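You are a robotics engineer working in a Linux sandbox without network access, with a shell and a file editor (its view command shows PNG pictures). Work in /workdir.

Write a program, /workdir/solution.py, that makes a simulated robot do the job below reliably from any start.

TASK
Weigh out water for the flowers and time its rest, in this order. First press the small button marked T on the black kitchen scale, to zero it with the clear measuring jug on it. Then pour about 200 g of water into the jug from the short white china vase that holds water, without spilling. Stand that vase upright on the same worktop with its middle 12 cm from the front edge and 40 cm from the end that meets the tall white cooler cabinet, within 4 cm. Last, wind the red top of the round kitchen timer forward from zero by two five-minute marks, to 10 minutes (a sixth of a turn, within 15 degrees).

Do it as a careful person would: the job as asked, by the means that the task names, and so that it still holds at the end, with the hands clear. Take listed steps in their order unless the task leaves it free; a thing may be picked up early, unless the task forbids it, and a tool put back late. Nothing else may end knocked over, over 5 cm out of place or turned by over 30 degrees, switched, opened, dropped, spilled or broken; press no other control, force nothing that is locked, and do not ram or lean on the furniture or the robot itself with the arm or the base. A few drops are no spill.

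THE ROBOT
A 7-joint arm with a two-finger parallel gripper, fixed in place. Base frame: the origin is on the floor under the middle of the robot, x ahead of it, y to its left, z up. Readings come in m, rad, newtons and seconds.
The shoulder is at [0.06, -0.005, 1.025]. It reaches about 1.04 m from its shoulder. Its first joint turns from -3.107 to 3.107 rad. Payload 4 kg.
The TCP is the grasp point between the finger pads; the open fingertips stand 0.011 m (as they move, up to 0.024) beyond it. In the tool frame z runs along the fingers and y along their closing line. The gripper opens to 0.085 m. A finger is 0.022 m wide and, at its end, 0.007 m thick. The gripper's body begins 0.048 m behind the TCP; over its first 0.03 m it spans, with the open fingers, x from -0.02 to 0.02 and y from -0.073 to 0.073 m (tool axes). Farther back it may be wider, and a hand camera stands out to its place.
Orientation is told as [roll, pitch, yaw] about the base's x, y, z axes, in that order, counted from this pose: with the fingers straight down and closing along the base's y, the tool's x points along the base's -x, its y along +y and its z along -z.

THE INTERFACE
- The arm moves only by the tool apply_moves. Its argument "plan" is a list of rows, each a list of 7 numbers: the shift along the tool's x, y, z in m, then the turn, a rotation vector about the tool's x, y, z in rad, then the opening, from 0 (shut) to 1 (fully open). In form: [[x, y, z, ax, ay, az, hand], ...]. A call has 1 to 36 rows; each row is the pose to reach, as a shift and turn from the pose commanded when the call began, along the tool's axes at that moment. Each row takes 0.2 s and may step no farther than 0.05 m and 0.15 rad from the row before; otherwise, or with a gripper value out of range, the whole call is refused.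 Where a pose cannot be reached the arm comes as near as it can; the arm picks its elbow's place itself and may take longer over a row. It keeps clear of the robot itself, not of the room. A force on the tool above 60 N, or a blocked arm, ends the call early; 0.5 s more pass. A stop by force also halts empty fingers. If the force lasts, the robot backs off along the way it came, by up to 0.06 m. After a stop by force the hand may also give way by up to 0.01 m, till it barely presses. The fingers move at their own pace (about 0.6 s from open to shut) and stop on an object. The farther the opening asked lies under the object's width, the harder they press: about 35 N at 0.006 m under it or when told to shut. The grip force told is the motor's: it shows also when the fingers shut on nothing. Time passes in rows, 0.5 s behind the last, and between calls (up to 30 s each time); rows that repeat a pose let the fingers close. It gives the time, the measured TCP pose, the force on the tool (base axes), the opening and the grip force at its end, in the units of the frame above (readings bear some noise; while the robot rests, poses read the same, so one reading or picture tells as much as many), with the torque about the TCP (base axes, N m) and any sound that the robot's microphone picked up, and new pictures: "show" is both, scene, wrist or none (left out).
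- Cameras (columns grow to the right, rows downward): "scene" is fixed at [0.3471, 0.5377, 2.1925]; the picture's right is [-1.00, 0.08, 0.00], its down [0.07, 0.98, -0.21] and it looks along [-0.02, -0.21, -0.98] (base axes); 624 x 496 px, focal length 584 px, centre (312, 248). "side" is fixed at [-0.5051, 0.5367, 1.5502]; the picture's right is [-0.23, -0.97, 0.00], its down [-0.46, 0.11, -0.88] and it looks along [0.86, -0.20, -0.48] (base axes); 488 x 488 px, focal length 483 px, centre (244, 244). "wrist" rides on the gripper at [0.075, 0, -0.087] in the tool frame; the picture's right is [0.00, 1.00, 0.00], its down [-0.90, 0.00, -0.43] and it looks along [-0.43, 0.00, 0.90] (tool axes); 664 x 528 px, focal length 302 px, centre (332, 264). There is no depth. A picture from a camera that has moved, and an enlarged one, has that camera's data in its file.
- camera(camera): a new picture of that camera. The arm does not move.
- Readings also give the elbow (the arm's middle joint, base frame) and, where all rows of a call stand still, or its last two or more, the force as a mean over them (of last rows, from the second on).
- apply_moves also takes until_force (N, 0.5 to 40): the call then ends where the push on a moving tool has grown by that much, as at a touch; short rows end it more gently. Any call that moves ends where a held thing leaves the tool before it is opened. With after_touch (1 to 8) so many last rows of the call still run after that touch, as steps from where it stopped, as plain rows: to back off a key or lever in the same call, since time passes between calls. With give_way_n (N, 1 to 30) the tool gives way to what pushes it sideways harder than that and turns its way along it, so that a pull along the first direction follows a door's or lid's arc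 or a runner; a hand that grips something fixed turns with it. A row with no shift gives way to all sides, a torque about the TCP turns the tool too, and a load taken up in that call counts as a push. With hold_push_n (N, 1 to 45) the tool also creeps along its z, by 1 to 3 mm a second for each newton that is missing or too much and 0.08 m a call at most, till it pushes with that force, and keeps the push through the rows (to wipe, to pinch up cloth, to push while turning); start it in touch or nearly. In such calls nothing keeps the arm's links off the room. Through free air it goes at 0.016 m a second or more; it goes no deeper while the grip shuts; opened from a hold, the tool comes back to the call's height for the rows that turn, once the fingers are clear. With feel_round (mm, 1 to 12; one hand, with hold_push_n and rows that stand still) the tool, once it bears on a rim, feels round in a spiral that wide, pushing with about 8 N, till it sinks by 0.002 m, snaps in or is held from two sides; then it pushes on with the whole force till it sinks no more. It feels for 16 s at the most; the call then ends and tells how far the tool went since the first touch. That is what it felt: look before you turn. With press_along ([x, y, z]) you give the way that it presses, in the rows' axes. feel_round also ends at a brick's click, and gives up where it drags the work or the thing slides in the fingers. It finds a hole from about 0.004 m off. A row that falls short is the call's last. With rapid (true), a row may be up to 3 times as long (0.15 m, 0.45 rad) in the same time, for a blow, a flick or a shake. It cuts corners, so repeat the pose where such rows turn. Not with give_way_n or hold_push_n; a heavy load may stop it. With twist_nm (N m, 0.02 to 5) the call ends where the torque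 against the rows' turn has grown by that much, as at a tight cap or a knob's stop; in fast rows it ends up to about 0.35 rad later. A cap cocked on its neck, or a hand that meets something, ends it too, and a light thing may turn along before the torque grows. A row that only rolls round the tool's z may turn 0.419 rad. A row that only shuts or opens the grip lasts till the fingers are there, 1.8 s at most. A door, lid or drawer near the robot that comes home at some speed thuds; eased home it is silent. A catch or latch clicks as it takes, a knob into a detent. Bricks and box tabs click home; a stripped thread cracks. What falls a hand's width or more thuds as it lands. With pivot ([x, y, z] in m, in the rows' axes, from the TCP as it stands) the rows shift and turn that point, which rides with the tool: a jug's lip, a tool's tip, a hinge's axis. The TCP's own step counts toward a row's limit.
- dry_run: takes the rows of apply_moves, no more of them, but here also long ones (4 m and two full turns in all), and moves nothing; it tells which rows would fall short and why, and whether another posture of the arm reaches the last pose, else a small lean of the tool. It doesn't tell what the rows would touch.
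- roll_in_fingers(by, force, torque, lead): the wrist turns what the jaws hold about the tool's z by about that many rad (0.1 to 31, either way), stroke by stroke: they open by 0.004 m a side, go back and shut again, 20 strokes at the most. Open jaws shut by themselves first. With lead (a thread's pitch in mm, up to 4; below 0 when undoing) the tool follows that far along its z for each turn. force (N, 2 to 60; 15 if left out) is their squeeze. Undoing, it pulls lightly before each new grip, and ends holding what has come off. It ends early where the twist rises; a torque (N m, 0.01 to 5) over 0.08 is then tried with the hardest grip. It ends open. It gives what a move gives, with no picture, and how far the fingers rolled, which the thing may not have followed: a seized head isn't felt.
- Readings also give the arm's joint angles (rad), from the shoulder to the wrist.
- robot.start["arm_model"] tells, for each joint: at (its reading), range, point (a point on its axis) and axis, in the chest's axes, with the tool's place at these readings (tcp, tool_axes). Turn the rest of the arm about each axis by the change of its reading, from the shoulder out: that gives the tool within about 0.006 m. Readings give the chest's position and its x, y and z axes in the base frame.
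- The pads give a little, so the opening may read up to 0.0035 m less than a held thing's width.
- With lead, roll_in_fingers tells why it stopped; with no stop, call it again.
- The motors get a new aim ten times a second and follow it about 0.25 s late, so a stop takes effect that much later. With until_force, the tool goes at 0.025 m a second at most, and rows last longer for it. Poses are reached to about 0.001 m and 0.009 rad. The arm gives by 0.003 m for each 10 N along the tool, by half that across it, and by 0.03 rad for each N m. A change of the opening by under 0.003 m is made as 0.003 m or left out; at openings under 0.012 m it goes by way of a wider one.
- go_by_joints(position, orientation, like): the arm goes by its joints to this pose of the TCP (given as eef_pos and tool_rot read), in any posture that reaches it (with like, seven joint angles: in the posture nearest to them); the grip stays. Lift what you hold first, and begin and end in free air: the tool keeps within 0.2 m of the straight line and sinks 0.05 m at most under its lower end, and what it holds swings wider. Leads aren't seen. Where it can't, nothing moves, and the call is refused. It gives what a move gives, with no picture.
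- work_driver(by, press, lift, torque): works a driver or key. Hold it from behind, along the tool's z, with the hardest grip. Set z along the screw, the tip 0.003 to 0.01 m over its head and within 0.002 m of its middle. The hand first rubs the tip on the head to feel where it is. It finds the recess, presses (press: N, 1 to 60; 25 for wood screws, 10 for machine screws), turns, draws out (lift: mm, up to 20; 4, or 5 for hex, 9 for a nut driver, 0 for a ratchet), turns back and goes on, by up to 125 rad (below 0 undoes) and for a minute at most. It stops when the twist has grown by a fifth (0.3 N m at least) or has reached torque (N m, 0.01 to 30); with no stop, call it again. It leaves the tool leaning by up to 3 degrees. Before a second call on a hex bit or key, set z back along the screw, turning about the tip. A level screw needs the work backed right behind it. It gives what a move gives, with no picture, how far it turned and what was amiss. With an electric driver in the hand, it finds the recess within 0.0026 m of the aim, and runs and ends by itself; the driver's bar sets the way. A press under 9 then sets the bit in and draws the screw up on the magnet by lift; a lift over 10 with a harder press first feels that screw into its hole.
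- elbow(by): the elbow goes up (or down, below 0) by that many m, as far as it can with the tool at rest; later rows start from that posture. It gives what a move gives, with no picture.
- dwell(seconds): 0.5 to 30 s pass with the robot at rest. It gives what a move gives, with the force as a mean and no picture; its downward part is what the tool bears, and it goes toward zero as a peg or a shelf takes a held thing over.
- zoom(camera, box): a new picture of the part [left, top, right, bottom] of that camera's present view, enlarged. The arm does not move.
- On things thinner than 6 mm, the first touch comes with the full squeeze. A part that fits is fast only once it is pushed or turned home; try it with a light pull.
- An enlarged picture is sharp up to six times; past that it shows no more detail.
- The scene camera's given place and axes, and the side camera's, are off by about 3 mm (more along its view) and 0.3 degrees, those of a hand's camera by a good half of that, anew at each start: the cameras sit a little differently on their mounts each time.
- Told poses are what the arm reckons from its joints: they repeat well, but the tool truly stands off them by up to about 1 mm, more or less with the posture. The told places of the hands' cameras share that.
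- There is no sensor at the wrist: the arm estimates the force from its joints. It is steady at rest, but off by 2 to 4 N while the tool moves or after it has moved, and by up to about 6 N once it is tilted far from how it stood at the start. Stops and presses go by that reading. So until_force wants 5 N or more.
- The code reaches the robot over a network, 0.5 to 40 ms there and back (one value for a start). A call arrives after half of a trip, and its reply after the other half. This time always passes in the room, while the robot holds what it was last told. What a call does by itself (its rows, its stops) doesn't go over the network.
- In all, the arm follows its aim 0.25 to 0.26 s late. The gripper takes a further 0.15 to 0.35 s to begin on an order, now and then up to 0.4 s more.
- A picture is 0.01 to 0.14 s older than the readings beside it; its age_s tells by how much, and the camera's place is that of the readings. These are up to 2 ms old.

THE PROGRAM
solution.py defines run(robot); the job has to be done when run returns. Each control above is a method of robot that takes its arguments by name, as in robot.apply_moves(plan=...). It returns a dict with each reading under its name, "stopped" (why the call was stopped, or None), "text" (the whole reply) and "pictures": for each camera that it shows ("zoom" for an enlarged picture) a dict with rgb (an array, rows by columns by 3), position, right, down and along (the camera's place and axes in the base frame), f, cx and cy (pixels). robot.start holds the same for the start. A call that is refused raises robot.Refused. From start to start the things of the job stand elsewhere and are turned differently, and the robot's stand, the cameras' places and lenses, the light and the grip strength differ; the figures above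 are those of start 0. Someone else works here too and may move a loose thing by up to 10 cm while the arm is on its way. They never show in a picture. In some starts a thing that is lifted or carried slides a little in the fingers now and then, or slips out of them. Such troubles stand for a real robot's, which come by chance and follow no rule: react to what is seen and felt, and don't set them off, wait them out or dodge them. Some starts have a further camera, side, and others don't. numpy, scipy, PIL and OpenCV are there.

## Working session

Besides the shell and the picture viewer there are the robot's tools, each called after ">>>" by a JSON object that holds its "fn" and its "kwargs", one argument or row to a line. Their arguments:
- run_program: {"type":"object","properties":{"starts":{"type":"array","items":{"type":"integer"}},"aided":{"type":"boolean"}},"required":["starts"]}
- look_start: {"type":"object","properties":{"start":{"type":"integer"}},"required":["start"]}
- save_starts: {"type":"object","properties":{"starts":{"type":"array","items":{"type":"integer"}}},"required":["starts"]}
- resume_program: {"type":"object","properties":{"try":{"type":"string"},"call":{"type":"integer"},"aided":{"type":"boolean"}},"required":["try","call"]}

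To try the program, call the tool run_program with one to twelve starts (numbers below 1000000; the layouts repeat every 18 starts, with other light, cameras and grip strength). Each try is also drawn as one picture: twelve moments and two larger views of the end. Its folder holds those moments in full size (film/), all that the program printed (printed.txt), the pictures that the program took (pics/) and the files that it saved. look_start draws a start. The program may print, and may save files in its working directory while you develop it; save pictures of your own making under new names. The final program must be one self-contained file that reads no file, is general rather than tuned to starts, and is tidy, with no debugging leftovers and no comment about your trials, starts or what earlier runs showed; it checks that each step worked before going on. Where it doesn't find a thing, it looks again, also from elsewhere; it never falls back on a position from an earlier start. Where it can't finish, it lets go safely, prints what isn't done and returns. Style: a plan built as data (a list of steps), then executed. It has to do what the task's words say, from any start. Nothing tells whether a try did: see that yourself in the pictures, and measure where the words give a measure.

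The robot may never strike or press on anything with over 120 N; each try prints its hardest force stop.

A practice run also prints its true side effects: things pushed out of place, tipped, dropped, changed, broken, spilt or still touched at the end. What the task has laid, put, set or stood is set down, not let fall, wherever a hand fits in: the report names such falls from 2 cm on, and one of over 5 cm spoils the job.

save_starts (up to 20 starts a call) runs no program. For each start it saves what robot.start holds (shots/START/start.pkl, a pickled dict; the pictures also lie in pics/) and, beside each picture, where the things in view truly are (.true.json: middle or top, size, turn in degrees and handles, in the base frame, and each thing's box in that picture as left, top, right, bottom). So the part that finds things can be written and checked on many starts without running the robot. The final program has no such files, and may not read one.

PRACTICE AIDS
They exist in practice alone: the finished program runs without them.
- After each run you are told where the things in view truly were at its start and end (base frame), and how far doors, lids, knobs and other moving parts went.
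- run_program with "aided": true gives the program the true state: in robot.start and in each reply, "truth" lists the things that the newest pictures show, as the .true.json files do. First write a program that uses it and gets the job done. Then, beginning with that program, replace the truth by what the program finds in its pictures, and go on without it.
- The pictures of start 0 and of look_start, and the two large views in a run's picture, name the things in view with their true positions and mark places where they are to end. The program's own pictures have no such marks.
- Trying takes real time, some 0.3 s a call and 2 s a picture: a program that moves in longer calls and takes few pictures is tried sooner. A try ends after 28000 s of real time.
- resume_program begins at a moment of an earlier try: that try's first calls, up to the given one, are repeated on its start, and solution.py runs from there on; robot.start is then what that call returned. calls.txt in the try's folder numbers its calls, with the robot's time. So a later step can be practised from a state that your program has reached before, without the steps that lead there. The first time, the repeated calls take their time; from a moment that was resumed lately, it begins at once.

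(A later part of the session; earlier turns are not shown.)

```bash
cd /workdir && sed -n 900,1402p solution.py
```

```text
            return None
        middle, half = view.project(point), max(radius * view.f / view.depth(point), 30)
        box = np.r_[np.maximum(middle - half, 0), np.minimum(middle + half, view.size)]
        reply = self.call("zoom", camera=camera, box=[int(side) for side in box])
        return View(reply["pictures"]["zoom"], self.from_base)


# ---------------------------------------------------------------- the job

class Job:
    """The steps of the job, and what is known about the things."""

    def __init__(self, robot):
        self.start = robot.start
        self.hand = Hand(robot)
        self.planner = None
        self.fixed = {}
        self.scale = self.jug = self.vase = self.timer = None
        # The tool's pose in the held vase's frame, now and as it was gripped.
        self.hold = self.pinch = None
        # The poses that lead back from the jug or from the dial, the nearest last.
        self.trail = []
        self.grams = self.weighed_tilt = 0
        self.pointer, self.wound = None, 0

    # ---- getting about and looking

    def travel(self, options):
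        """Takes the arm to the beginning of the best way that it can get to, and returns that way."""
        hand, planner = self.hand, self.planner
        for _, way, posture, _ in options[:8]:
            route = planner.route(hand.joints(), posture, hand.opening)
            if route is None:
                continue
            stops = np.vstack([planner.strides(a, b) for a, b in zip([hand.joints()] + route, route)])
            tools = [*planner.arm.forward(stops)[0][:-1], way.keys[0] @ way.hold]
            for tool, stop in zip(tools, stops):
                hand.swing(tool, stop)
            return way
        raise Trouble("there is no clear way for the arm")

    def look_at(self, points, eyes):
        """A picture of the points from one of the eyes, or None if none can be had."""
        ways = look_ways(points, eyes)
        options = self.planner.starts(self.hand.joints(), ways, self.hand.opening) if ways else []
        if not options:
            return None
        self.travel(options)
        return self.hand.view("wrist")

    def views(self):
        """Pictures of the worktop: from the hand at one place after another, then from the fixed cameras."""
        for x in (-0.55, -0.7, -0.35):
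            points = [[x + side, y, WORKTOP_Z] for side in (-0.17, 0.17) for y in (0.17, 0.47)]
            view = self.look_at(points, [[x + shift, y, 1.32] for shift in (-0.05, 0.05) for y in (0.05, 0.15)])
            if view:
                yield view
        for camera in self.fixed:
            yield self.hand.view(camera)

    def seek(self, name, find):
        """The place of a thing, from the first picture that shows it."""
        for view in self.views():
            self.note_surroundings(view)
            place = find(view)
            if place is not None:
                return place
        raise Trouble(f"the {name} is not to be seen")

    @staticmethod
    def confirm(name, seen, expected, tolerance):
        if seen is None or np.linalg.norm(seen - expected) > tolerance:
            raise Trouble(f"the {name} is not where it was")
        return seen

    def note_scale(self, scale):
        self.scale = scale
        corners = carried(scale, [[x * SCALE_SIZE[0] / 2, y * SCALE_SIZE[1] / 2, 0] for x in (-1, 1) for y in (-1, 1)])
        self.planner.boxes["scale"] = (*corners.min(0)[:2], 0, *corners.max(0))

    def note_jug(self, place):
        self.jug, spout = place, self.scale[:2, 0]
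        self.planner.note("jug", place, JUG_RIM_RADIUS, JUG_TOP)
        self.planner.note("jug spout", place + (JUG_SPOUT - 0.012) * spout, 0.012, JUG_TOP)
        self.planner.note("jug handle", place - 0.085 * spout, 0.018, JUG_TOP - 0.01)

    def note_vase(self, place):
        self.vase = place
        self.planner.note("vase", place, VASE_RADIUS, VASE_TOP)

    def note_timer(self, place):
        self.timer = place
        self.planner.note("timer", place, TIMER_RADIUS, TIMER_TOP)

    def note_surroundings(self, view):
        """Takes in the things that the arm or the vase might run into."""
        timer, tin = find_timer(view), find_tin(view)
        if timer is not None:
            self.note_timer(timer)
        if tin is not None:
            self.planner.note("tin", tin, TIN_RADIUS, TIN_TOP)
            self.planner.note("tin knob", tin, 0.012, TIN_KNOB_TOP)

    def take_frame(self, corner, scale):
        """Puts the frame at the worktop's corner."""
        self.hand.use_frame(self.hand.to_base @ corner)
        self.planner = Planner(self.start, self.hand.from_base)
        self.fixed = {camera: View(picture, self.hand.from_base)
                      for camera, picture in self.start["pictures"].items() if camera != "wrist"}
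        self.note_scale(np.linalg.inv(corner) @ scale)
        self.note_jug(self.scale[:2, 3])

    def spot_scale(self):
        """A picture that shows the scale, and its pose there. The hand draws back where it is in the way."""
        hand = self.hand
        for _ in range(2):
            for camera in self.start["pictures"]:
                view = hand.view(camera)
                scale = find_scale(view)
                if scale is not None:
                    return view, scale
            inward = (carried(hand.from_base, self.start["chest position"]) - hand.aim[:3, 3]) * [1, 1, 0]
            hand.follow([shifted(hand.aim, 0.13 * inward + 0.03 * Z)])
        raise Trouble("the scale is not to be seen")

    def scale_views(self):
        """Pictures of the scale from close by, from one side after another, each with the scale's pose."""
        for shift in ([0, -0.09], [-0.08, -0.12], [-0.14, -0.03]):
            points = carried(self.scale, [BUTTON_ON_SCALE, [0, 0.08, 0], [-0.08, -0.09, 0]])
            view = self.look_at(points, [[*(self.scale[:2, 3] + shift), 1.26]])
            scale = view and find_scale(view, self.scale)
            if scale is not None:
                yield view, scale

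    def look_at_jug(self):
        for view, scale in self.scale_views():
            self.note_scale(scale)
            jug = find_jug(view, scale)
            if jug is not None:
                return self.note_jug(jug)
        raise Trouble("the jug is not to be seen on the scale")

    def check_jug(self):
        """Makes sure that the jug is where it was, or else that the scale is and shows the same."""
        jug = find_jug(self.hand.view("wrist"), self.scale)
        if jug is not None and np.linalg.norm(jug - self.jug) < 0.02:
            return
        if jug is not None or self.weigh() is None:
            self.jug = None
            raise Trouble("the jug is not where it was")

    def weigh(self):
        """What the display shows to any camera, or None."""
        display = carried(self.scale, DISPLAY_ON_SCALE)
        for camera in [*self.fixed, "wrist"]:
            view = self.hand.close_up(camera, self.fixed.get(camera) or self.hand.view(camera), display, 0.06)
            grams = read_display(view, self.scale) if view else None
            if grams is not None and grams > self.grams - 10:
                return grams
        return None

    # ---- handling the vase

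    def vase_frame(self):
        return self.hand.aim @ np.linalg.inv(self.hold)

    def check_hold(self):
        """Takes in how the vase sits in the fingers. Returns whether it still sits well."""
        hand = self.hand
        if hand.width() < EMPTY_WIDTH:
            self.hold, self.trail = None, []
            raise Trouble("the vase has left the fingers")
        seen = find_held_vase(hand.view("wrist"), hand.tool(), self.hold)
        if seen is not None and np.greater(apart(seen, self.hold), (0.008, 5)).any():
            self.hold = seen
        return self.hold[2, 3] < -0.009 and apart(self.hold, self.pinch)[1] < 12

    def carry(self, keys, strict=True, speed=0.08, spin=14):
        """Leads the vase through the keys. With strict, a vase that has slid far ends the move."""
        for key in keys:
            if np.less(apart(self.vase_frame(), key), (0.0005, 0.05)).all():
                continue
            self.hand.follow([key], self.hold, speed, spin)
            if not self.check_hold() and strict:
                raise Trouble("the vase has slid in the fingers")

    def best_pours(self, joints, fetches):
        """For each fetch, ended at its joints, the best way to pour and its cost."""
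        pours = [pour_ways(self.jug, fetch.keys[-1], fetch.hold) for fetch in fetches]
        corners = [DISPLAY_ON_SCALE + [x * 0.027, y * 0.01, 0] for x in (-1, 1) for y in (-1, 1)]
        watch = (self.fixed["scene"].eye, carried(self.scale, corners), 4)
        costs, _ = self.planner.rate(np.repeat(joints, len(pours[0]), 0), sum(pours, []), 0.006,
                                     ignore=["vase"], vase=True, watch=watch)
        return [(row.min(), ways[row.argmin()]) for row, ways in zip(costs.reshape(len(pours), -1), pours)]

    def fetch_options(self, destination, leans, to_pour):
        """Ways to fetch the vase, best first; with to_pour, the pouring that would follow counts too."""
        options = self.planner.starts(self.hand.joints(), fetch_ways(self.vase, destination, leans), RIM_OPENING,
                                      ignore=["vase"], vase=True)
        if not to_pour or not options:
            return options
        kinds = {}
        for option in options:
            kinds.setdefault((option[1].hold.tobytes(), *np.round(option[3][[2, 6]] / 0.4)), option)
        options = list(kinds.values())[:30]
        pours = self.best_pours([option[3] for option in options], [option[1] for option in options])
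        options = [(cost + more, *rest) for (cost, *rest), (more, _) in zip(options, pours) if np.isfinite(more)]
        return sorted(options, key=lambda option: option[0])

    def take_vase(self, destination, to_pour=False):
        """Brings the vase to the destination. One that is hard to get at is stood there and taken anew."""
        self.note_vase(self.seek("vase", find_vase))
        self.hand.grip(RIM_OPENING)
        options = self.fetch_options(destination, [0, -8, 8], to_pour)
        if not options or options[0][0] > (10 if to_pour else 6):
            self.fetch(self.fetch_options(destination, [0, -15, 15, -30, 30], False))
            self.set_down()
            options = self.fetch_options(destination, [0, -8, 8], to_pour)
        return self.fetch(options)

    def fetch(self, options):
        """Pinches the vase's rim and carries it along the best of the options, which it returns."""
        hand = self.hand
        way = self.travel(options)
        self.note_vase(self.confirm("vase", find_vase(hand.view("wrist"), self.vase), self.vase, 0.02))
        hand.follow([vase_upright(self.vase, PINCH_DEPTH + 0.035, way.choice)], way.hold)
        self.note_vase(self.confirm("vase", find_vase(hand.view("wrist"), self.vase), self.vase, 0.006))
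        standing = vase_upright(self.vase, 0, way.choice)
        if hand.feel(standing @ way.hold, 7):
            raise Trouble("the fingers met something on the way to the vase's rim")
        hand.grip(0.013)
        hand.grip(0)
        if not EMPTY_WIDTH < hand.width() < 0.014:
            raise Trouble("the fingers missed the vase's wall")
        self.hold, self.pinch, self.trail = way.hold, way.hold, []
        self.carry([shifted(standing, (way.keys[2][2, 3] - VASE_TOP) * Z)], speed=0.03)
        self.carry(way.keys[3:])
        return way

    def back_from_jug(self):
        while self.trail:
            self.carry(self.trail[-1:], strict=False)
            self.trail.pop()

    def set_down(self):
        """Lowers the vase until the worktop bears it, and lets go."""
        hand, frame = self.hand, self.vase_frame()
        place, azimuth = frame[:2, 3], bearing(frame[:, 0])
        self.carry([vase_upright(place, min(CARRY_LIFT, frame[2, 3] - VASE_TOP), azimuth)], strict=False)
        for force in (5, 8):
            hand.feel(vase_upright(place, -0.025, azimuth) @ self.hold, force, step=0.002)
            if self.vase_frame()[2, 3] < VASE_TOP + 0.012:
                break
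        hand.grip(0.013)
        hand.grip(RIM_OPENING)
        self.hold = None
        self.note_vase(place)
        hand.follow([hovering(shifted(hand.aim, 0.06 * Z))], speed=0.06)

    def free_spot(self):
        """The goal, or a spot close to it that leaves the hand more room at the timer."""
        if self.timer is None:
            return VASE_GOAL
        away = VASE_GOAL - self.timer
        distance = np.linalg.norm(away) + 1e-6
        return VASE_GOAL + away / distance * np.clip(0.16 - distance, 0, 0.014)

    def peek(self):
        """Backs the vase off until a camera sees the display, reads it, and brings the vase back."""
        grams, passed = None, []
        while grams is None and self.trail:
            self.carry(self.trail[-1:])
            passed.append(self.trail.pop())
            grams = self.weigh()
        if grams is None:
            raise Trouble("the display can't be read")
        for key in reversed(passed):
            self.carry([key])
            self.trail.append(key)
        return grams

    def settled_weight(self):
        """The scale's reading once the stream has died down, or None if no camera sees it."""
        grams = self.grams
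        for _ in range(4):
            self.hand.wait(2.0)
            before, grams = grams, self.weigh()
            if grams is None or grams - before <= 2 or not 0.75 * WATER_GRAMS < grams < WATER_GRAMS:
                break
        return grams

    # ---- handling the timer

    def read_timer(self):
        """Looks at the timer from one side after another, until its marks tell how far the dial is wound."""
        for radius, sides in ((0.22, (-105, -90, -75)), (0.22, (-135, -120)), (0.22, (-60, -45)),
                              (0.17, range(-180, 1, 30))):
            middle = np.r_[self.timer, TIMER_SEAM]
            eyes = [np.r_[self.timer + radius * heading(side)[:2], 1.22] for side in sides]
            view = self.look_at(middle, [eye for eye in eyes if self.planner.sees(eye, middle, "timer")])
            if view is None:
                continue
            self.note_timer(self.confirm("timer", find_timer(view, self.timer), self.timer, 0.03))
            view = self.hand.close_up("wrist", view, middle, 0.06)
            timer = view and find_timer(view, self.timer)
            zero, pointer = (None, None) if timer is None else read_dial(view, timer)
            if zero is None:
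                continue
            if pointer is None:
                pointer = zero + self.wound if self.pointer is None or self.wound < 5 else self.pointer
            if -10 < wrapped(pointer - zero) < self.wound + 25:
                self.pointer, self.wound = pointer, wrapped(pointer - zero)
                return
        print("The timer's marks can't be read; going by how far the hand has turned.")

    def turn_dial(self, angle):
        """Grips the dial, presses the timer down so that its base stays, and turns by the angle or a part of it."""
        hand = self.hand
        options = []
        for ways in dial_ways(self.timer, angle):
            options += self.planner.starts(hand.joints(), ways, FULL_OPENING, ignore=["timer"])
            options.sort(key=lambda option: option[0])
            if options and options[0][0] < 2.5:
                break
        choice = self.travel(options).choice
        self.note_timer(self.confirm("timer", find_timer(hand.view("wrist"), self.timer), self.timer, 0.02))
        hand.follow(dial_keys(self.timer, *choice)[1:2])
        self.note_timer(self.confirm("timer", find_timer(hand.view("wrist"), self.timer), self.timer, 0.008))
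        keys = dial_keys(self.timer, *choice)
        self.trail = keys[:2]
        if hand.feel(keys[2], 7):
            raise Trouble("the fingers met something on the way to the dial")
        hand.grip(2 * TIMER_RADIUS - 0.011)
        if abs(hand.width() - 2 * TIMER_RADIUS) > 0.005:
            raise Trouble("the fingers missed the dial")
        press = {"hold_push_n": 13, "press_along": (-hand.aim[2, :3]).tolist()}
        hand.send([hand.aim] * 6, **press)
        axis, before = pose(place=carried(hand.aim, 0.008 * Z)), hand.tool()
        try:
            hand.follow([axis @ pose(turn(Z, -choice[2]))], np.linalg.inv(axis) @ hand.aim, spin=18, **press)
        finally:
            self.wound += wrapped(bearing(before[:, 1]) - bearing(hand.tool()[:, 1])) - 2
        self.trail = keys[:-3:-1]
        self.withdraw(FULL_OPENING)

    def withdraw(self, opening):
        """Opens the fingers and takes the empty hand back along its trail."""
        self.hand.grip(opening)
        trail, self.trail = self.trail, []
        if trail:
            self.hand.ease_off()
            self.hand.follow(trail[::-1])

    # ---- the steps

    def survey(self):
        """Finds the scale and the worktop's corner, first from afar and then from close by."""
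        view, scale = self.spot_scale()
        corner = find_corner(view, scale)
        # Until the corner is seen, the room is taken to begin just beyond the scale.
        beyond = scale @ pose(place=[SCALE_SIZE[0] / 2 + 0.05, -SCALE_SIZE[1] / 2 - 0.05, -SCALE_TOP])
        self.take_frame(beyond if corner is None else corner, scale)
        for view, scale in self.scale_views():
            closer = find_corner(view, scale)
            if closer is not None:
                self.take_frame(closer, scale)
                if corner is None or np.less(apart(closer, SAME), (0.03, 2.5)).all():
                    return
                corner = closer
        if corner is None:
            raise Trouble("the worktop's corner is not to be seen")

    def zero_scale(self):
        """Presses the button with the shut fingertips, and reads the display."""
        hand = self.hand
        hand.grip(0)
        way = self.travel(self.planner.starts(hand.joints(), press_ways(self.scale), 0, ignore=["scale"]))
        scale = find_scale(hand.view("wrist"), self.scale)
        if scale is None or apart(scale, self.scale)[0] > 0.01:
            self.look_at_jug()
            raise Trouble("the scale is not where it was")
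        over, above, pressed = press_keys(self.scale, *way.choice)
        hand.follow([above])
        hand.feel(pressed, 9, step=0.002)
        hand.follow([above, over])
        self.look_at_jug()
        if self.weigh() != 0:
            raise Trouble("the scale does not show zero")

    def pour(self):
        """Tilts the vase over the jug bit by bit, and reads the scale in between."""
        just_seen = self.jug is None
        if just_seen:
            self.look_at_jug()
        fetch = self.take_vase(np.array([self.jug[0] - 0.21, 0.09]), to_pour=True)
        if not just_seen:
            self.check_jug()
        (cost, way), = self.best_pours([self.hand.joints()], [fetch])
        if not np.isfinite(cost):
            raise Trouble("there is no clear way to the jug")
        self.trail = [way.keys[0]]
        for key in way.keys[1:4]:
            self.carry([key])
            self.trail.append(key)
        tilt, azimuth = way.choice
        self.weighed_tilt = max(self.weighed_tilt - 2, tilt)
        while self.grams < WATER_GRAMS - 2:
            if tilt > 92:
                raise Trouble("the vase is empty")
            limit = self.weighed_tilt + max(0.3, 0.85 * (WATER_GRAMS - self.grams) / GRAMS_PER_DEGREE)
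            tilt = min(limit, max(tilt, self.weighed_tilt) + 5.5)
            self.carry([vase_over(self.jug, tilt, azimuth)], spin=3.5)
            grams = self.settled_weight()
            if grams is None and tilt == limit:
                grams = self.peek()
            if grams is not None:
                self.grams, self.weighed_tilt = grams, tilt
        self.back_from_jug()
        self.grams = self.weigh() or self.grams
        if self.grams < WATER_GRAMS - 10:
            raise Trouble("there is too little in the jug")
        print(f"The scale shows {self.grams} g" + (", which is too much." if self.grams > WATER_GRAMS + 15 else "."))

    def stand_vase(self):
        """Sets the vase down in its place, and looks where it stands."""
        spot = self.free_spot()
        if self.hold is None:
            self.take_vase(spot)
        frame = self.vase_frame()
        ways = [Way([frame, vase_upright(spot, frame[2, 3] - VASE_TOP, azimuth), vase_upright(spot, 0, azimuth)],
                    self.hold, 0.004 * abs(azimuth)) for azimuth in range(-60, 61, 20)]
        costs, _ = self.planner.rate(np.tile(self.hand.joints(), (len(ways), 1)), ways, RIM_OPENING,
                                     ignore=["vase"], vase=True)
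        if not np.isfinite(costs.min()):
            raise Trouble("there is no clear way to the vase's place")
        self.carry(ways[costs.argmin()].keys[1:2], strict=False)
        self.set_down()
        seen = find_vase(self.hand.view("wrist"), spot)
        self.note_vase(self.seek("vase", find_vase) if seen is None else seen)
        miss = np.linalg.norm(self.vase - VASE_GOAL)
        if miss > 0.03:
            raise Trouble("the vase stands off its place")
        print(f"The vase stands {100 * miss:.1f} cm from its place.")

    def wind_timer(self):
        """Turns the dial stroke by stroke, and reads its marks before and after each."""
        self.hand.grip(FULL_OPENING)
        self.note_timer(self.seek("timer", find_timer))
        for _ in range(6):
            self.read_timer()
            if abs(TIMER_TURN - self.wound) < 7:
                print(f"The timer's dial is wound by {self.wound:.0f} degrees.")
                return
            self.turn_dial(TIMER_TURN - self.wound + 2)
        raise Trouble("the dial does not follow the fingers")

    def let_go(self):
        """Stands the vase down if it is held, frees the fingers and lifts the hand over the things."""
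        hand = self.hand
        for _ in range(3):
            try:
                if self.hold is not None:
                    hand.grip(0)
                    self.check_hold()
                    self.back_from_jug()
                    self.set_down()
                elif self.planner and hand.aim[2, 3] < HOVER_Z - 0.005:
                    if hand.width() > EMPTY_WIDTH:
                        self.withdraw(FULL_OPENING if hand.opening > RIM_OPENING else RIM_OPENING)
                    hand.follow([hovering(hand.aim)], speed=0.06)
                return
            except Trouble as trouble:
                print(f"While letting go: {trouble}.")

    def attempt(self, step):
        for _ in range(step.tries):
            try:
                step.action(self)
                return True
            except Trouble as trouble:
                print(f"Could not {step.words}: {trouble}.")
                self.let_go()
        return False


Step = namedtuple("Step", "words action tries")

PLAN = [
    Step("find the scale on its worktop", Job.survey, 3),
    Step("zero the scale", Job.zero_scale, 4),
    Step("pour the water", Job.pour, 6),
    Step("stand the vase in its place", Job.stand_vase, 4),
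    Step("wind the timer", Job.wind_timer, 5),
]


def run(robot):
    job = Job(robot)
    for number, step in enumerate(PLAN):
        if not job.attempt(step):
            print("Not done: " + "; ".join(left.words for left in PLAN[number:]) + ".")
            return
    print("The job is done.")
```

>>> {"fn": "run_program", "kwargs": {
  "starts": [111,140,206,315,429,523,634,745,858,4067,53021,654324]
}}

```text
start 111: the program ran to its end; ended at 226 s after 126 calls; force stops 0; side effects: none; picture: runs/020_start111/film.png
truly, at the start (base frame, m): kitchen scale tare button middle [0.544, 0.098, 0.929], slid to -0.0 (shut 0.0, open 0.002); china posy vase middle [0.288, 0.472, 0.99], turned -32.0 degrees; measuring jug middle [0.568, 0.221, 1.0], turned 135.0 degrees; right sink unit worktop top [0.509, 0.464, 0.91], turned -45.0 degrees; dial middle [0.317, 0.793, 0.958], turned to 0.0 degrees (shut 0.0, open 355.0); kitchen scale middle [0.566, 0.198, 0.919], turned -45.0 degrees; flower cooler door middle [0.824, -0.261, 0.956], turned to 0.0 degrees (shut 0.0, open 112.0)
truly, at the end (base frame, m): kitchen scale tare button middle [0.544, 0.098, 0.929], slid to -0.0 (shut 0.0, open 0.002); china posy vase middle [0.357, 0.346, 0.99], turned -1.0 degrees; measuring jug middle [0.568, 0.221, 1.0], turned 135.0 degrees; right sink unit worktop top [0.509, 0.464, 0.91], turned -45.0 degrees; dial middle [0.318, 0.794, 0.958], turned to 59.4 degrees (shut 0.0, open 355.0); teaspoon middle [0.304, 0.686, 0.917], turned 135.0 degrees; kitchen timer middle [0.318, 0.794, 0.927], turned -65.0 degrees; tap spout middle [0.149, 1.054, 1.182], turned to 0.0 degrees (shut 0.0, open 60.0); sponge middle [0.467, 0.721, 0.926];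 tap lever middle [0.246, 1.067, 0.982], turned to -0.0 degrees (shut 0.0, open 40.0)
truly, parts that move: kitchen scale tare button slides from 0 (shut) to 2 (open) mm: -0 at the start, -0 to 1.7 on the way, -0 at the end; dial turns from 0 (shut) to 355 (open) degrees: 0 at the start, 0 to 60.7 on the way, 59.4 at the end; flower cooler door turns from 0 (shut) to 112 (open) degrees: 0 at the start, 0 to 0 on the way, 0 at the end; kettle lid turns from 0 (shut) to 82 (open) degrees: -0 at the start, -0 to -0 on the way, -0 at the end; top sink unit drawer slides from 0 (shut) to 475 (open) mm: 0 at the start, 0 to 0 on the way, 0 at the end; kettle switch turns from 0 (shut) to 14 (open) degrees: 0 at the start, 0 to 0 on the way, 0 at the end; second sink unit drawer slides from 0 (shut) to 475 (open) mm: 0 at the start, 0 to 0 on the way, 0 at the end; tap spout turns from 0 (shut) to 60 (open) degrees: 0 at the start, 0 to 0 on the way, 0 at the end
The scale shows 205 g.
The vase stands 0.2 cm from its place.
The timer's dial is wound by 59 degrees.
The job is done.

start 140: the program ran to its end; ended at 272 s after 147 calls; force stops 0; side effects: none; picture: runs/020_start140/film.png
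truly, at the start (base frame, m): kitchen scale tare button middle [0.715, 0.354, 0.929], slid to -0.0 (shut 0.0, open 0.002); china posy vase middle [0.301, 0.398, 0.99], turned -141.0 degrees; measuring jug middle [0.645, 0.458, 1.0], turned -180.0 degrees; right sink unit worktop top [0.432, 0.588, 0.91], turned 0.0 degrees; dial middle [0.322, 0.78, 0.958], turned to 0.0 degrees (shut 0.0, open 355.0)
truly, at the end (base frame, m): kitchen scale tare button middle [0.715, 0.354, 0.929], slid to -0.0 (shut 0.0, open 0.002); china posy vase middle [0.41, 0.401, 0.99], turned -147.0 degrees; measuring jug middle [0.645, 0.458, 1.0], turned -180.0 degrees; right sink unit worktop top [0.432, 0.588, 0.91], turned 0.0 degrees; dial middle [0.325, 0.781, 0.958], turned to 54.7 degrees (shut 0.0, open 355.0); lid middle [0.42, 0.7, 0.998], turned 0.0 degrees; teaspoon middle [0.13, 0.6, 0.917], turned -180.0 degrees; sponge middle [0.22, 0.74, 0.926]; flower food tin middle [0.42, 0.7, 0.95], turned 0.0 degrees; kitchen timer middle [0.325, 0.781, 0.927], turned 90.0 degrees; kettle switch middle [0.578, 0.756, 0.948], turned to 0.0 degrees (shut 0.0, open 14.0); top sink unit drawer middle [0.489, 0.525, 0.787], slid to 0.0 (shut 0.0, open 0.475); kettle base cord middle [0.558, 0.86, 0.956]
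truly, parts that move: kitchen scale tare button slides from 0 (shut) to 2 (open) mm: -0 at the start, -0 to 2 on the way, -0 at the end; dial turns from 0 (shut) to 355 (open) degrees: 0 at the start, 0 to 56.1 on the way, 54.7 at the end; kettle lid turns from 0 (shut) to 82 (open) degrees: -0 at the start, -0 to -0 on the way, -0 at the end; top sink unit drawer slides from 0 (shut) to 475 (open) mm: 0 at the start, 0 to 0 on the way, 0 at the end; kettle switch turns from 0 (shut) to 14 (open) degrees: 0 at the start, 0 to 0 on the way, 0 at the end; second sink unit drawer slides from 0 (shut) to 475 (open) mm: 0 at the start, 0 to 0 on the way, 0 at the end
The scale shows 197 g.
The vase stands 0.1 cm from its place.
The timer's dial is wound by 59 degrees.
The job is done.

start 206: the program ran to its end; ended at 194 s after 106 calls; force stops 0; side effects: none; picture: runs/020_start206/film.png
truly, at the start (base frame, m): kitchen scale tare button middle [0.544, 0.169, 0.929], slid to -0.0 (shut 0.0, open 0.002); china posy vase middle [0.318, 0.539, 0.99], turned 132.0 degrees; measuring jug middle [0.568, 0.292, 1.0], turned 135.0 degrees; right sink unit worktop top [0.509, 0.534, 0.91], turned -45.0 degrees; dial middle [0.472, 0.517, 0.958], turned to 0.0 degrees (shut 0.0, open 355.0); kitchen scale middle [0.566, 0.269, 0.919], turned -45.0 degrees
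truly, at the end (base frame, m): kitchen scale tare button middle [0.544, 0.169, 0.929], slid to -0.0 (shut 0.0, open 0.002); china posy vase middle [0.352, 0.407, 0.99], turned -168.0 degrees; measuring jug middle [0.568, 0.292, 1.0], turned 135.0 degrees; right sink unit worktop top [0.509, 0.534, 0.91], turned -45.0 degrees; dial middle [0.471, 0.517, 0.958], turned to 60.0 degrees (shut 0.0, open 355.0); kitchen scale middle [0.566, 0.269, 0.919], turned -45.0 degrees; kitchen timer middle [0.471, 0.517, 0.927], turned 65.0 degrees; top sink unit drawer middle [0.504, 0.45, 0.787], slid to 0.0 (shut 0.0, open 0.475); lid middle [0.58, 0.622, 0.998], turned -45.0 degrees; flower food tin middle [0.58, 0.622, 0.95], turned -45.0 degrees
truly, parts that move: kitchen scale tare button slides from 0 (shut) to 2 (open) mm: -0 at the start, -0 to 1.7 on the way, -0 at the end; dial turns from 0 (shut) to 355 (open) degrees: 0 at the start, 0 to 61 on the way, 60 at the end; kettle lid turns from 0 (shut) to 82 (open) degrees: -0 at the start, -0 to -0 on the way, -0 at the end; top sink unit drawer slides from 0 (shut) to 475 (open) mm: 0 at the start, 0 to 0 on the way, 0 at the end; kettle switch turns from 0 (shut) to 14 (open) degrees: 0 at the start, 0 to 0 on the way, 0 at the end; second sink unit drawer slides from 0 (shut) to 475 (open) mm: 0 at the start, 0 to 0 on the way, 0 at the end
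The scale shows 196 g.
The vase stands 1.0 cm from its place.
The timer's dial is wound by 61 degrees.
The job is done.

start 315: the program ran to its end; ended at 211 s after 119 calls; force stops 0; side effects: none; picture: runs/020_start315/film.png
truly, at the start (base frame, m): kitchen scale tare button middle [0.579, 0.063, 0.929], slid to -0.0 (shut 0.0, open 0.002); china posy vase middle [0.416, 0.513, 0.99], turned -83.0 degrees; measuring jug middle [0.603, 0.186, 1.0], turned 135.0 degrees; right sink unit worktop top [0.545, 0.428, 0.91], turned -45.0 degrees; dial middle [0.503, 0.379, 0.958], turned to 0.0 degrees (shut 0.0, open 355.0); kitchen scale middle [0.601, 0.163, 0.919], turned -45.0 degrees; kitchen timer middle [0.503, 0.379, 0.927], turned -91.0 degrees
truly, at the end (base frame, m): kitchen scale tare button middle [0.579, 0.063, 0.929], slid to -0.0 (shut 0.0, open 0.002); china posy vase middle [0.378, 0.305, 0.99], turned -4.0 degrees; measuring jug middle [0.603, 0.186, 1.0], turned 135.0 degrees; right sink unit worktop top [0.545, 0.428, 0.91], turned -45.0 degrees; dial middle [0.503, 0.379, 0.958], turned to 58.1 degrees (shut 0.0, open 355.0); kitchen timer middle [0.503, 0.379, 0.927], turned -93.0 degrees; lid middle [0.615, 0.516, 0.998], turned -45.0 degrees; flower food tin middle [0.615, 0.516, 0.95], turned -45.0 degrees; kitchen scale middle [0.601, 0.163, 0.919], turned -45.0 degrees; teaspoon middle [0.339, 0.651, 0.917], turned 135.0 degrees; top sink unit drawer middle [0.54, 0.344, 0.787], slid to 0.0 (shut 0.0, open 0.475); sponge middle [0.502, 0.686, 0.926]
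truly, parts that move: kitchen scale tare button slides from 0 (shut) to 2 (open) mm: -0 at the start, -0 to 1.8 on the way, -0 at the end; dial turns from 0 (shut) to 355 (open) degrees: 0 at the start, 0 to 60.1 on the way, 58.1 at the end; kettle lid turns from 0 (shut) to 82 (open) degrees: -0 at the start, -0 to -0 on the way, -0 at the end; top sink unit drawer slides from 0 (shut) to 475 (open) mm: 0 at the start, 0 to 0 on the way, 0 at the end; second sink unit drawer slides from 0 (shut) to 475 (open) mm: 0 at the start, 0 to 0 on the way, 0 at the end; kettle switch turns from 0 (shut) to 14 (open) degrees: 0 at the start, 0 to 0 on the way, 0 at the end
The scale shows 198 g.
The vase stands 1.6 cm from its place.
The timer's dial is wound by 58 degrees.
The job is done.

start 429: the program ran to its end; ended at 228 s after 122 calls; force stops 0; side effects: none; picture: runs/020_start429/film.png
truly, at the start (base frame, m): kitchen scale tare button middle [0.544, 0.098, 0.929], slid to -0.0 (shut 0.0, open 0.002); china posy vase middle [0.301, 0.486, 0.99], turned 169.0 degrees; measuring jug middle [0.568, 0.221, 1.0], turned 135.0 degrees; right sink unit worktop top [0.509, 0.464, 0.91], turned -45.0 degrees; dial middle [0.349, 0.796, 0.958], turned to 0.0 degrees (shut 0.0, open 355.0); kitchen scale middle [0.566, 0.198, 0.919], turned -45.0 degrees; kettle lid middle [0.806, 0.399, 1.125], turned to -0.0 degrees (shut 0.0, open 82.0); kettle middle [0.779, 0.392, 1.024], turned -165.0 degrees; top sink unit drawer middle [0.504, 0.379, 0.787], slid to 0.0 (shut 0.0, open 0.475)
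truly, at the end (base frame, m): kitchen scale tare button middle [0.544, 0.098, 0.929], slid to -0.0 (shut 0.0, open 0.002); china posy vase middle [0.359, 0.343, 0.99], turned -127.0 degrees; measuring jug middle [0.568, 0.221, 1.0], turned 135.0 degrees; right sink unit worktop top [0.509, 0.464, 0.91], turned -45.0 degrees; dial middle [0.352, 0.798, 0.958], turned to 61.3 degrees (shut 0.0, open 355.0); teaspoon middle [0.304, 0.686, 0.917], turned 135.0 degrees; kitchen timer middle [0.352, 0.798, 0.927], turned -4.0 degrees; vase cupboard light button middle [0.278, 0.759, 1.406], slid to -0.0 (shut 0.0, open 0.002); sponge middle [0.467, 0.721, 0.926]; tap spout middle [0.149, 1.054, 1.182], turned to 0.0 degrees (shut 0.0, open 60.0); tap lever middle [0.246, 1.067, 0.982], turned to -0.0 degrees (shut 0.0, open 40.0)
truly, parts that move: kitchen scale tare button slides from 0 (shut) to 2 (open) mm: -0 at the start, -0 to 1.8 on the way, -0 at the end; dial turns from 0 (shut) to 355 (open) degrees: 0 at the start, 0 to 62.5 on the way, 61.3 at the end; kettle lid turns from 0 (shut) to 82 (open) degrees: -0 at the start, -0 to -0 on the way, -0 at the end; top sink unit drawer slides from 0 (shut) to 475 (open) mm: 0 at the start, 0 to 0 on the way, 0 at the end; vase cupboard light button slides from 0 (shut) to 2 (open) mm: -0 at the start, -0 to -0 on the way, -0 at the end; tap lever turns from 0 (shut) to 40 (open) degrees: -0 at the start, -0 to -0 on the way, -0 at the end; tap spout turns from 0 (shut) to 60 (open) degrees: 0 at the start, 0 to 0 on the way, 0 at the end
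The scale shows 205 g.
The vase stands 0.5 cm from its place.
The timer's dial is wound by 62 degrees.
The job is done.

start 523: the program ran to its end; ended at 206 s after 107 calls; force stops 0; side effects: none; picture: runs/020_start523/film.png
truly, at the start (base frame, m): kitchen scale tare button middle [0.508, 0.063, 0.929], slid to -0.0 (shut 0.0, open 0.002); china posy vase middle [0.299, 0.459, 0.99], turned 110.0 degrees; measuring jug middle [0.533, 0.186, 1.0], turned 135.0 degrees; right sink unit worktop top [0.474, 0.428, 0.91], turned -45.0 degrees; dial middle [0.115, 0.46, 0.958], turned to 0.0 degrees (shut 0.0, open 355.0); kitchen scale middle [0.53, 0.163, 0.919], turned -45.0 degrees; flower cooler door middle [0.789, -0.297, 0.956], turned to 0.0 degrees (shut 0.0, open 112.0)
truly, at the end (base frame, m): kitchen scale tare button middle [0.508, 0.063, 0.929], slid to -0.0 (shut 0.0, open 0.002); china posy vase middle [0.323, 0.305, 0.99], turned 174.0 degrees; measuring jug middle [0.533, 0.186, 1.0], turned 135.0 degrees; right sink unit worktop top [0.474, 0.428, 0.91], turned -45.0 degrees; dial middle [0.115, 0.46, 0.958], turned to 60.9 degrees (shut 0.0, open 355.0); kitchen timer middle [0.115, 0.46, 0.927], turned 11.0 degrees; teaspoon middle [0.269, 0.651, 0.917], turned 135.0 degrees
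truly, parts that move: kitchen scale tare button slides from 0 (shut) to 2 (open) mm: -0 at the start, -0 to 1.7 on the way, -0 at the end; dial turns from 0 (shut) to 355 (open) degrees: 0 at the start, 0 to 62.1 on the way, 60.9 at the end; flower cooler door turns from 0 (shut) to 112 (open) degrees: 0 at the start, 0 to 0 on the way, 0 at the end; kettle lid turns from 0 (shut) to 82 (open) degrees: -0 at the start, -0 to -0 on the way, -0 at the end; top sink unit drawer slides from 0 (shut) to 475 (open) mm: 0 at the start, 0 to 0 on the way, 0 at the end; kettle switch turns from 0 (shut) to 14 (open) degrees: 0 at the start, 0 to 0 on the way, 0 at the end; second sink unit drawer slides from 0 (shut) to 475 (open) mm: 0 at the start, 0 to 0 on the way, 0 at the end; vase cupboard light button slides from 0 (shut) to 2 (open) mm: -0 at the start, -0 to -0 on the way, -0 at the end
The scale shows 200 g.
The vase stands 0.3 cm from its place.
The timer's dial is wound by 61 degrees.
The job is done.

start 634: the program ran to its end; ended at 192 s after 106 calls; force stops 0; side effects: none; picture: runs/020_start634/film.png
truly, at the start (base frame, m): kitchen scale tare button middle [0.544, 0.098, 0.929], slid to -0.0 (shut 0.0, open 0.002); china posy vase middle [0.287, 0.426, 0.99], turned 145.0 degrees; measuring jug middle [0.568, 0.221, 1.0], turned 135.0 degrees; right sink unit worktop top [0.509, 0.464, 0.91], turned -45.0 degrees; dial middle [0.243, 0.59, 0.958], turned to 0.0 degrees (shut 0.0, open 355.0); kitchen scale middle [0.566, 0.198, 0.919], turned -45.0 degrees; kettle lid middle [0.806, 0.399, 1.125], turned to -0.0 degrees (shut 0.0, open 82.0)
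truly, at the end (base frame, m): kitchen scale tare button middle [0.544, 0.098, 0.929], slid to -0.0 (shut 0.0, open 0.002); china posy vase middle [0.359, 0.344, 0.99], turned 148.0 degrees; measuring jug middle [0.568, 0.221, 1.0], turned 135.0 degrees; right sink unit worktop top [0.509, 0.464, 0.91], turned -45.0 degrees; dial middle [0.243, 0.591, 0.958], turned to 58.2 degrees (shut 0.0, open 355.0); kitchen timer middle [0.243, 0.591, 0.927], turned 121.0 degrees; teaspoon middle [0.304, 0.686, 0.917], turned 135.0 degrees
truly, parts that move: kitchen scale tare button slides from 0 (shut) to 2 (open) mm: -0 at the start, -0 to 1.8 on the way, -0 at the end; dial turns from 0 (shut) to 355 (open) degrees: 0 at the start, 0 to 59.9 on the way, 58.2 at the end; kettle lid turns from 0 (shut) to 82 (open) degrees: -0 at the start, -0 to -0 on the way, -0 at the end; top sink unit drawer slides from 0 (shut) to 475 (open) mm: 0 at the start, 0 to 0 on the way, 0 at the end; second sink unit drawer slides from 0 (shut) to 475 (open) mm: 0 at the start, 0 to 0 on the way, 0 at the end
The scale shows 199 g.
The vase stands 0.3 cm from its place.
The timer's dial is wound by 61 degrees.
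The job is done.

start 745: the program ran to its end; ended at 202 s after 113 calls; force stops 0; side effects: none; picture: runs/020_start745/film.png
truly, at the start (base frame, m): kitchen scale tare button middle [0.454, -0.265, 0.929], slid to -0.0 (shut 0.0, open 0.002); china posy vase middle [0.539, 0.163, 0.99], turned 66.0 degrees; measuring jug middle [0.558, -0.195, 1.0], turned 90.0 degrees; right sink unit worktop top [0.688, 0.018, 0.91], turned -90.0 degrees; dial middle [0.588, 0.357, 0.958], turned to 0.0 degrees (shut 0.0, open 355.0); kitchen scale middle [0.54, -0.21, 0.919], turned -90.0 degrees; top sink unit drawer middle [0.625, -0.039, 0.787], slid to 0.0 (shut 0.0, open 0.475); lid middle [0.8, 0.03, 0.998], turned -90.0 degrees
truly, at the end (base frame, m): kitchen scale tare button middle [0.454, -0.265, 0.929], slid to -0.0 (shut 0.0, open 0.002); china posy vase middle [0.498, 0.041, 0.99], turned 95.0 degrees; measuring jug middle [0.558, -0.195, 1.0], turned 90.0 degrees; right sink unit worktop top [0.688, 0.018, 0.91], turned -90.0 degrees; dial middle [0.588, 0.358, 0.958], turned to 59.7 degrees (shut 0.0, open 355.0); kitchen timer middle [0.588, 0.358, 0.927], turned 107.0 degrees; teaspoon middle [0.7, 0.32, 0.917], turned 90.0 degrees
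truly, parts that move: kitchen scale tare button slides from 0 (shut) to 2 (open) mm: -0 at the start, -0 to 1.8 on the way, -0 at the end; dial turns from 0 (shut) to 355 (open) degrees: 0 at the start, 0 to 61.5 on the way, 59.7 at the end; top sink unit drawer slides from 0 (shut) to 475 (open) mm: 0 at the start, 0 to 0 on the way, 0 at the end; kettle lid turns from 0 (shut) to 82 (open) degrees: -0 at the start, -0 to -0 on the way, -0 at the end; second sink unit drawer slides from 0 (shut) to 475 (open) mm: 0 at the start, 0 to 0 on the way, 0 at the end; kettle switch turns from 0 (shut) to 14 (open) degrees: 0 at the start, 0 to 0 on the way, 0 at the end
The scale shows 195 g.
The vase stands 0.1 cm from its place.
The timer's dial is wound by 61 degrees.
The job is done.

start 858: the program ran to its end; ended at 198 s after 103 calls; force stops 0; side effects: none; picture: runs/020_start858/film.png
truly, at the start (base frame, m): kitchen scale tare button middle [0.098, -0.473, 0.929], slid to -0.0 (shut 0.0, open 0.002); china posy vase middle [0.517, -0.279, 0.99], turned 147.0 degrees; measuring jug middle [0.221, -0.497, 1.0], turned 45.0 degrees; right sink unit worktop top [0.464, -0.439, 0.91], turned -135.0 degrees; dial middle [0.595, -0.17, 0.958], turned to 0.0 degrees (shut 0.0, open 355.0); kitchen timer middle [0.595, -0.17, 0.927], turned 45.0 degrees; teaspoon middle [0.686, -0.233, 0.917], turned 45.0 degrees
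truly, at the end (base frame, m): kitchen scale tare button middle [0.098, -0.473, 0.929], slid to -0.0 (shut 0.0, open 0.002); china posy vase middle [0.347, -0.288, 0.99], turned -99.0 degrees; measuring jug middle [0.221, -0.497, 1.0], turned 45.0 degrees; right sink unit worktop top [0.464, -0.439, 0.91], turned -135.0 degrees; dial middle [0.596, -0.171, 0.958], turned to 61.0 degrees (shut 0.0, open 355.0); kitchen timer middle [0.596, -0.171, 0.927], turned 44.0 degrees; teaspoon middle [0.686, -0.233, 0.917], turned 45.0 degrees
truly, parts that move: kitchen scale tare button slides from 0 (shut) to 2 (open) mm: -0 at the start, -0 to 1.7 on the way, -0 at the end; dial turns from 0 (shut) to 355 (open) degrees: 0 at the start, 0 to 61.9 on the way, 61 at the end; top sink unit drawer slides from 0 (shut) to 475 (open) mm: 0 at the start, 0 to 0 on the way, 0 at the end; kettle lid turns from 0 (shut) to 82 (open) degrees: -0 at the start, -0 to -0 on the way, -0 at the end; kettle switch turns from 0 (shut) to 14 (open) degrees: 0 at the start, 0 to 0 on the way, 0 at the end; second sink unit drawer slides from 0 (shut) to 475 (open) mm: 0 at the start, 0 to 0 on the way, 0 at the end
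The scale shows 196 g.
The vase stands 0.1 cm from its place.
The timer's dial is wound by 61 degrees.
The job is done.

start 4067: the program ran to its end; ended at 231 s after 126 calls; force stops 0; side effects: none; picture: runs/020_start4067/film.png
truly, at the start (base frame, m): kitchen scale tare button middle [0.544, 0.098, 0.929], slid to -0.0 (shut 0.0, open 0.002); china posy vase middle [0.296, 0.475, 0.99], turned -98.0 degrees; measuring jug middle [0.568, 0.221, 1.0], turned 135.0 degrees; right sink unit worktop top [0.509, 0.464, 0.91], turned -45.0 degrees; dial middle [0.158, 0.544, 0.958], turned to 0.0 degrees (shut 0.0, open 355.0); kitchen scale middle [0.566, 0.198, 0.919], turned -45.0 degrees; flower cooler door middle [0.824, -0.261, 0.956], turned to 0.0 degrees (shut 0.0, open 112.0)
truly, at the end (base frame, m): kitchen scale tare button middle [0.544, 0.098, 0.929], slid to -0.0 (shut 0.0, open 0.002); china posy vase middle [0.368, 0.355, 0.99], turned -61.0 degrees; measuring jug middle [0.568, 0.221, 1.0], turned 135.0 degrees; right sink unit worktop top [0.509, 0.464, 0.91], turned -45.0 degrees; dial middle [0.158, 0.544, 0.958], turned to 60.9 degrees (shut 0.0, open 355.0); kitchen timer middle [0.158, 0.544, 0.927], turned 47.0 degrees; teaspoon middle [0.304, 0.686, 0.917], turned 135.0 degrees
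truly, parts that move: kitchen scale tare button slides from 0 (shut) to 2 (open) mm: -0 at the start, -0 to 1.6 on the way, -0 at the end; dial turns from 0 (shut) to 355 (open) degrees: 0 at the start, 0 to 61.9 on the way, 60.9 at the end; flower cooler door turns from 0 (shut) to 112 (open) degrees: 0 at the start, 0 to 0 on the way, 0 at the end; kettle lid turns from 0 (shut) to 82 (open) degrees: -0 at the start, -0 to -0 on the way, -0 at the end; top sink unit drawer slides from 0 (shut) to 475 (open) mm: 0 at the start, 0 to 0 on the way, 0 at the end; kettle switch turns from 0 (shut) to 14 (open) degrees: 0 at the start, 0 to 0 on the way, 0 at the end
Could not pour the water: the vase has slid in the fingers.
The scale shows 198 g.
The vase stands 0.9 cm from its place.
The timer's dial is wound by 61 degrees.
The job is done.

start 53021: the program ran to its end; ended at 187 s after 112 calls; force stops 0; side effects: none; picture: runs/020_start53021/film.png
truly, at the start (base frame, m): kitchen scale tare button middle [0.544, 0.098, 0.929], slid to -0.0 (shut 0.0, open 0.002); china posy vase middle [0.3, 0.453, 0.99], turned 45.0 degrees; measuring jug middle [0.568, 0.221, 1.0], turned 135.0 degrees; right sink unit worktop top [0.509, 0.464, 0.91], turned -45.0 degrees; dial middle [0.193, 0.542, 0.958], turned to 0.0 degrees (shut 0.0, open 355.0); kitchen scale middle [0.566, 0.198, 0.919], turned -45.0 degrees; kettle lid middle [0.806, 0.399, 1.125], turned to -0.0 degrees (shut 0.0, open 82.0)
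truly, at the end (base frame, m): kitchen scale tare button middle [0.544, 0.098, 0.929], slid to -0.0 (shut 0.0, open 0.002); china posy vase middle [0.359, 0.341, 0.99], turned 71.0 degrees; measuring jug middle [0.568, 0.221, 1.0], turned 135.0 degrees; right sink unit worktop top [0.509, 0.464, 0.91], turned -45.0 degrees; dial middle [0.193, 0.541, 0.958], turned to 63.7 degrees (shut 0.0, open 355.0); kitchen timer middle [0.193, 0.541, 0.927], turned -111.0 degrees; teaspoon middle [0.304, 0.686, 0.917], turned 135.0 degrees
truly, parts that move: kitchen scale tare button slides from 0 (shut) to 2 (open) mm: -0 at the start, -0 to 1.7 on the way, -0 at the end; dial turns from 0 (shut) to 355 (open) degrees: 0 at the start, 0 to 64.8 on the way, 63.7 at the end; kettle lid turns from 0 (shut) to 82 (open) degrees: -0 at the start, -0 to -0 on the way, -0 at the end; top sink unit drawer slides from 0 (shut) to 475 (open) mm: 0 at the start, 0 to 0 on the way, 0 at the end; second sink unit drawer slides from 0 (shut) to 475 (open) mm: 0 at the start, 0 to 0 on the way, 0 at the end
The scale shows 197 g.
The vase stands 0.3 cm from its place.
The timer's dial is wound by 62 degrees.
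The job is done.

start 654324: the program ran to its end; ended at 201 s after 108 calls; force stops 0; side effects: none; picture: runs/020_start654324/film.png
truly, at the start (base frame, m): kitchen scale tare button middle [0.579, 0.063, 0.929], slid to -0.0 (shut 0.0, open 0.002); china posy vase middle [0.356, 0.431, 0.99], turned -124.0 degrees; measuring jug middle [0.603, 0.186, 1.0], turned 135.0 degrees; right sink unit worktop top [0.545, 0.428, 0.91], turned -45.0 degrees; dial middle [0.274, 0.616, 0.958], turned to 0.0 degrees (shut 0.0, open 355.0); kitchen scale middle [0.601, 0.163, 0.919], turned -45.0 degrees
truly, at the end (base frame, m): kitchen scale tare button middle [0.579, 0.063, 0.929], slid to -0.0 (shut 0.0, open 0.002); china posy vase middle [0.392, 0.31, 0.99], turned -57.0 degrees; measuring jug middle [0.603, 0.186, 1.0], turned 135.0 degrees; right sink unit worktop top [0.545, 0.428, 0.91], turned -45.0 degrees; dial middle [0.274, 0.616, 0.958], turned to 59.9 degrees (shut 0.0, open 355.0); kitchen timer middle [0.274, 0.616, 0.927], turned -136.0 degrees; teaspoon middle [0.339, 0.651, 0.917], turned 135.0 degrees; sponge middle [0.502, 0.686, 0.926]; lid middle [0.615, 0.516, 0.998], turned -45.0 degrees; flower food tin middle [0.615, 0.516, 0.95], turned -45.0 degrees
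truly, parts that move: kitchen scale tare button slides from 0 (shut) to 2 (open) mm: -0 at the start, -0 to 1.6 on the way, -0 at the end; dial turns from 0 (shut) to 355 (open) degrees: 0 at the start, 0 to 61.9 on the way, 59.9 at the end; kettle lid turns from 0 (shut) to 82 (open) degrees: -0 at the start, -0 to -0 on the way, -0 at the end; top sink unit drawer slides from 0 (shut) to 475 (open) mm: 0 at the start, 0 to 0 on the way, 0 at the end; second sink unit drawer slides from 0 (shut) to 475 (open) mm: 0 at the start, 0 to 0 on the way, 0 at the end; tap spout turns from 0 (shut) to 60 (open) degrees: 0 at the start, 0 to 0 on the way, 0 at the end
The scale shows 196 g.
The vase stands 0.2 cm from its place.
The timer's dial is wound by 61 degrees.
The job is done.
```

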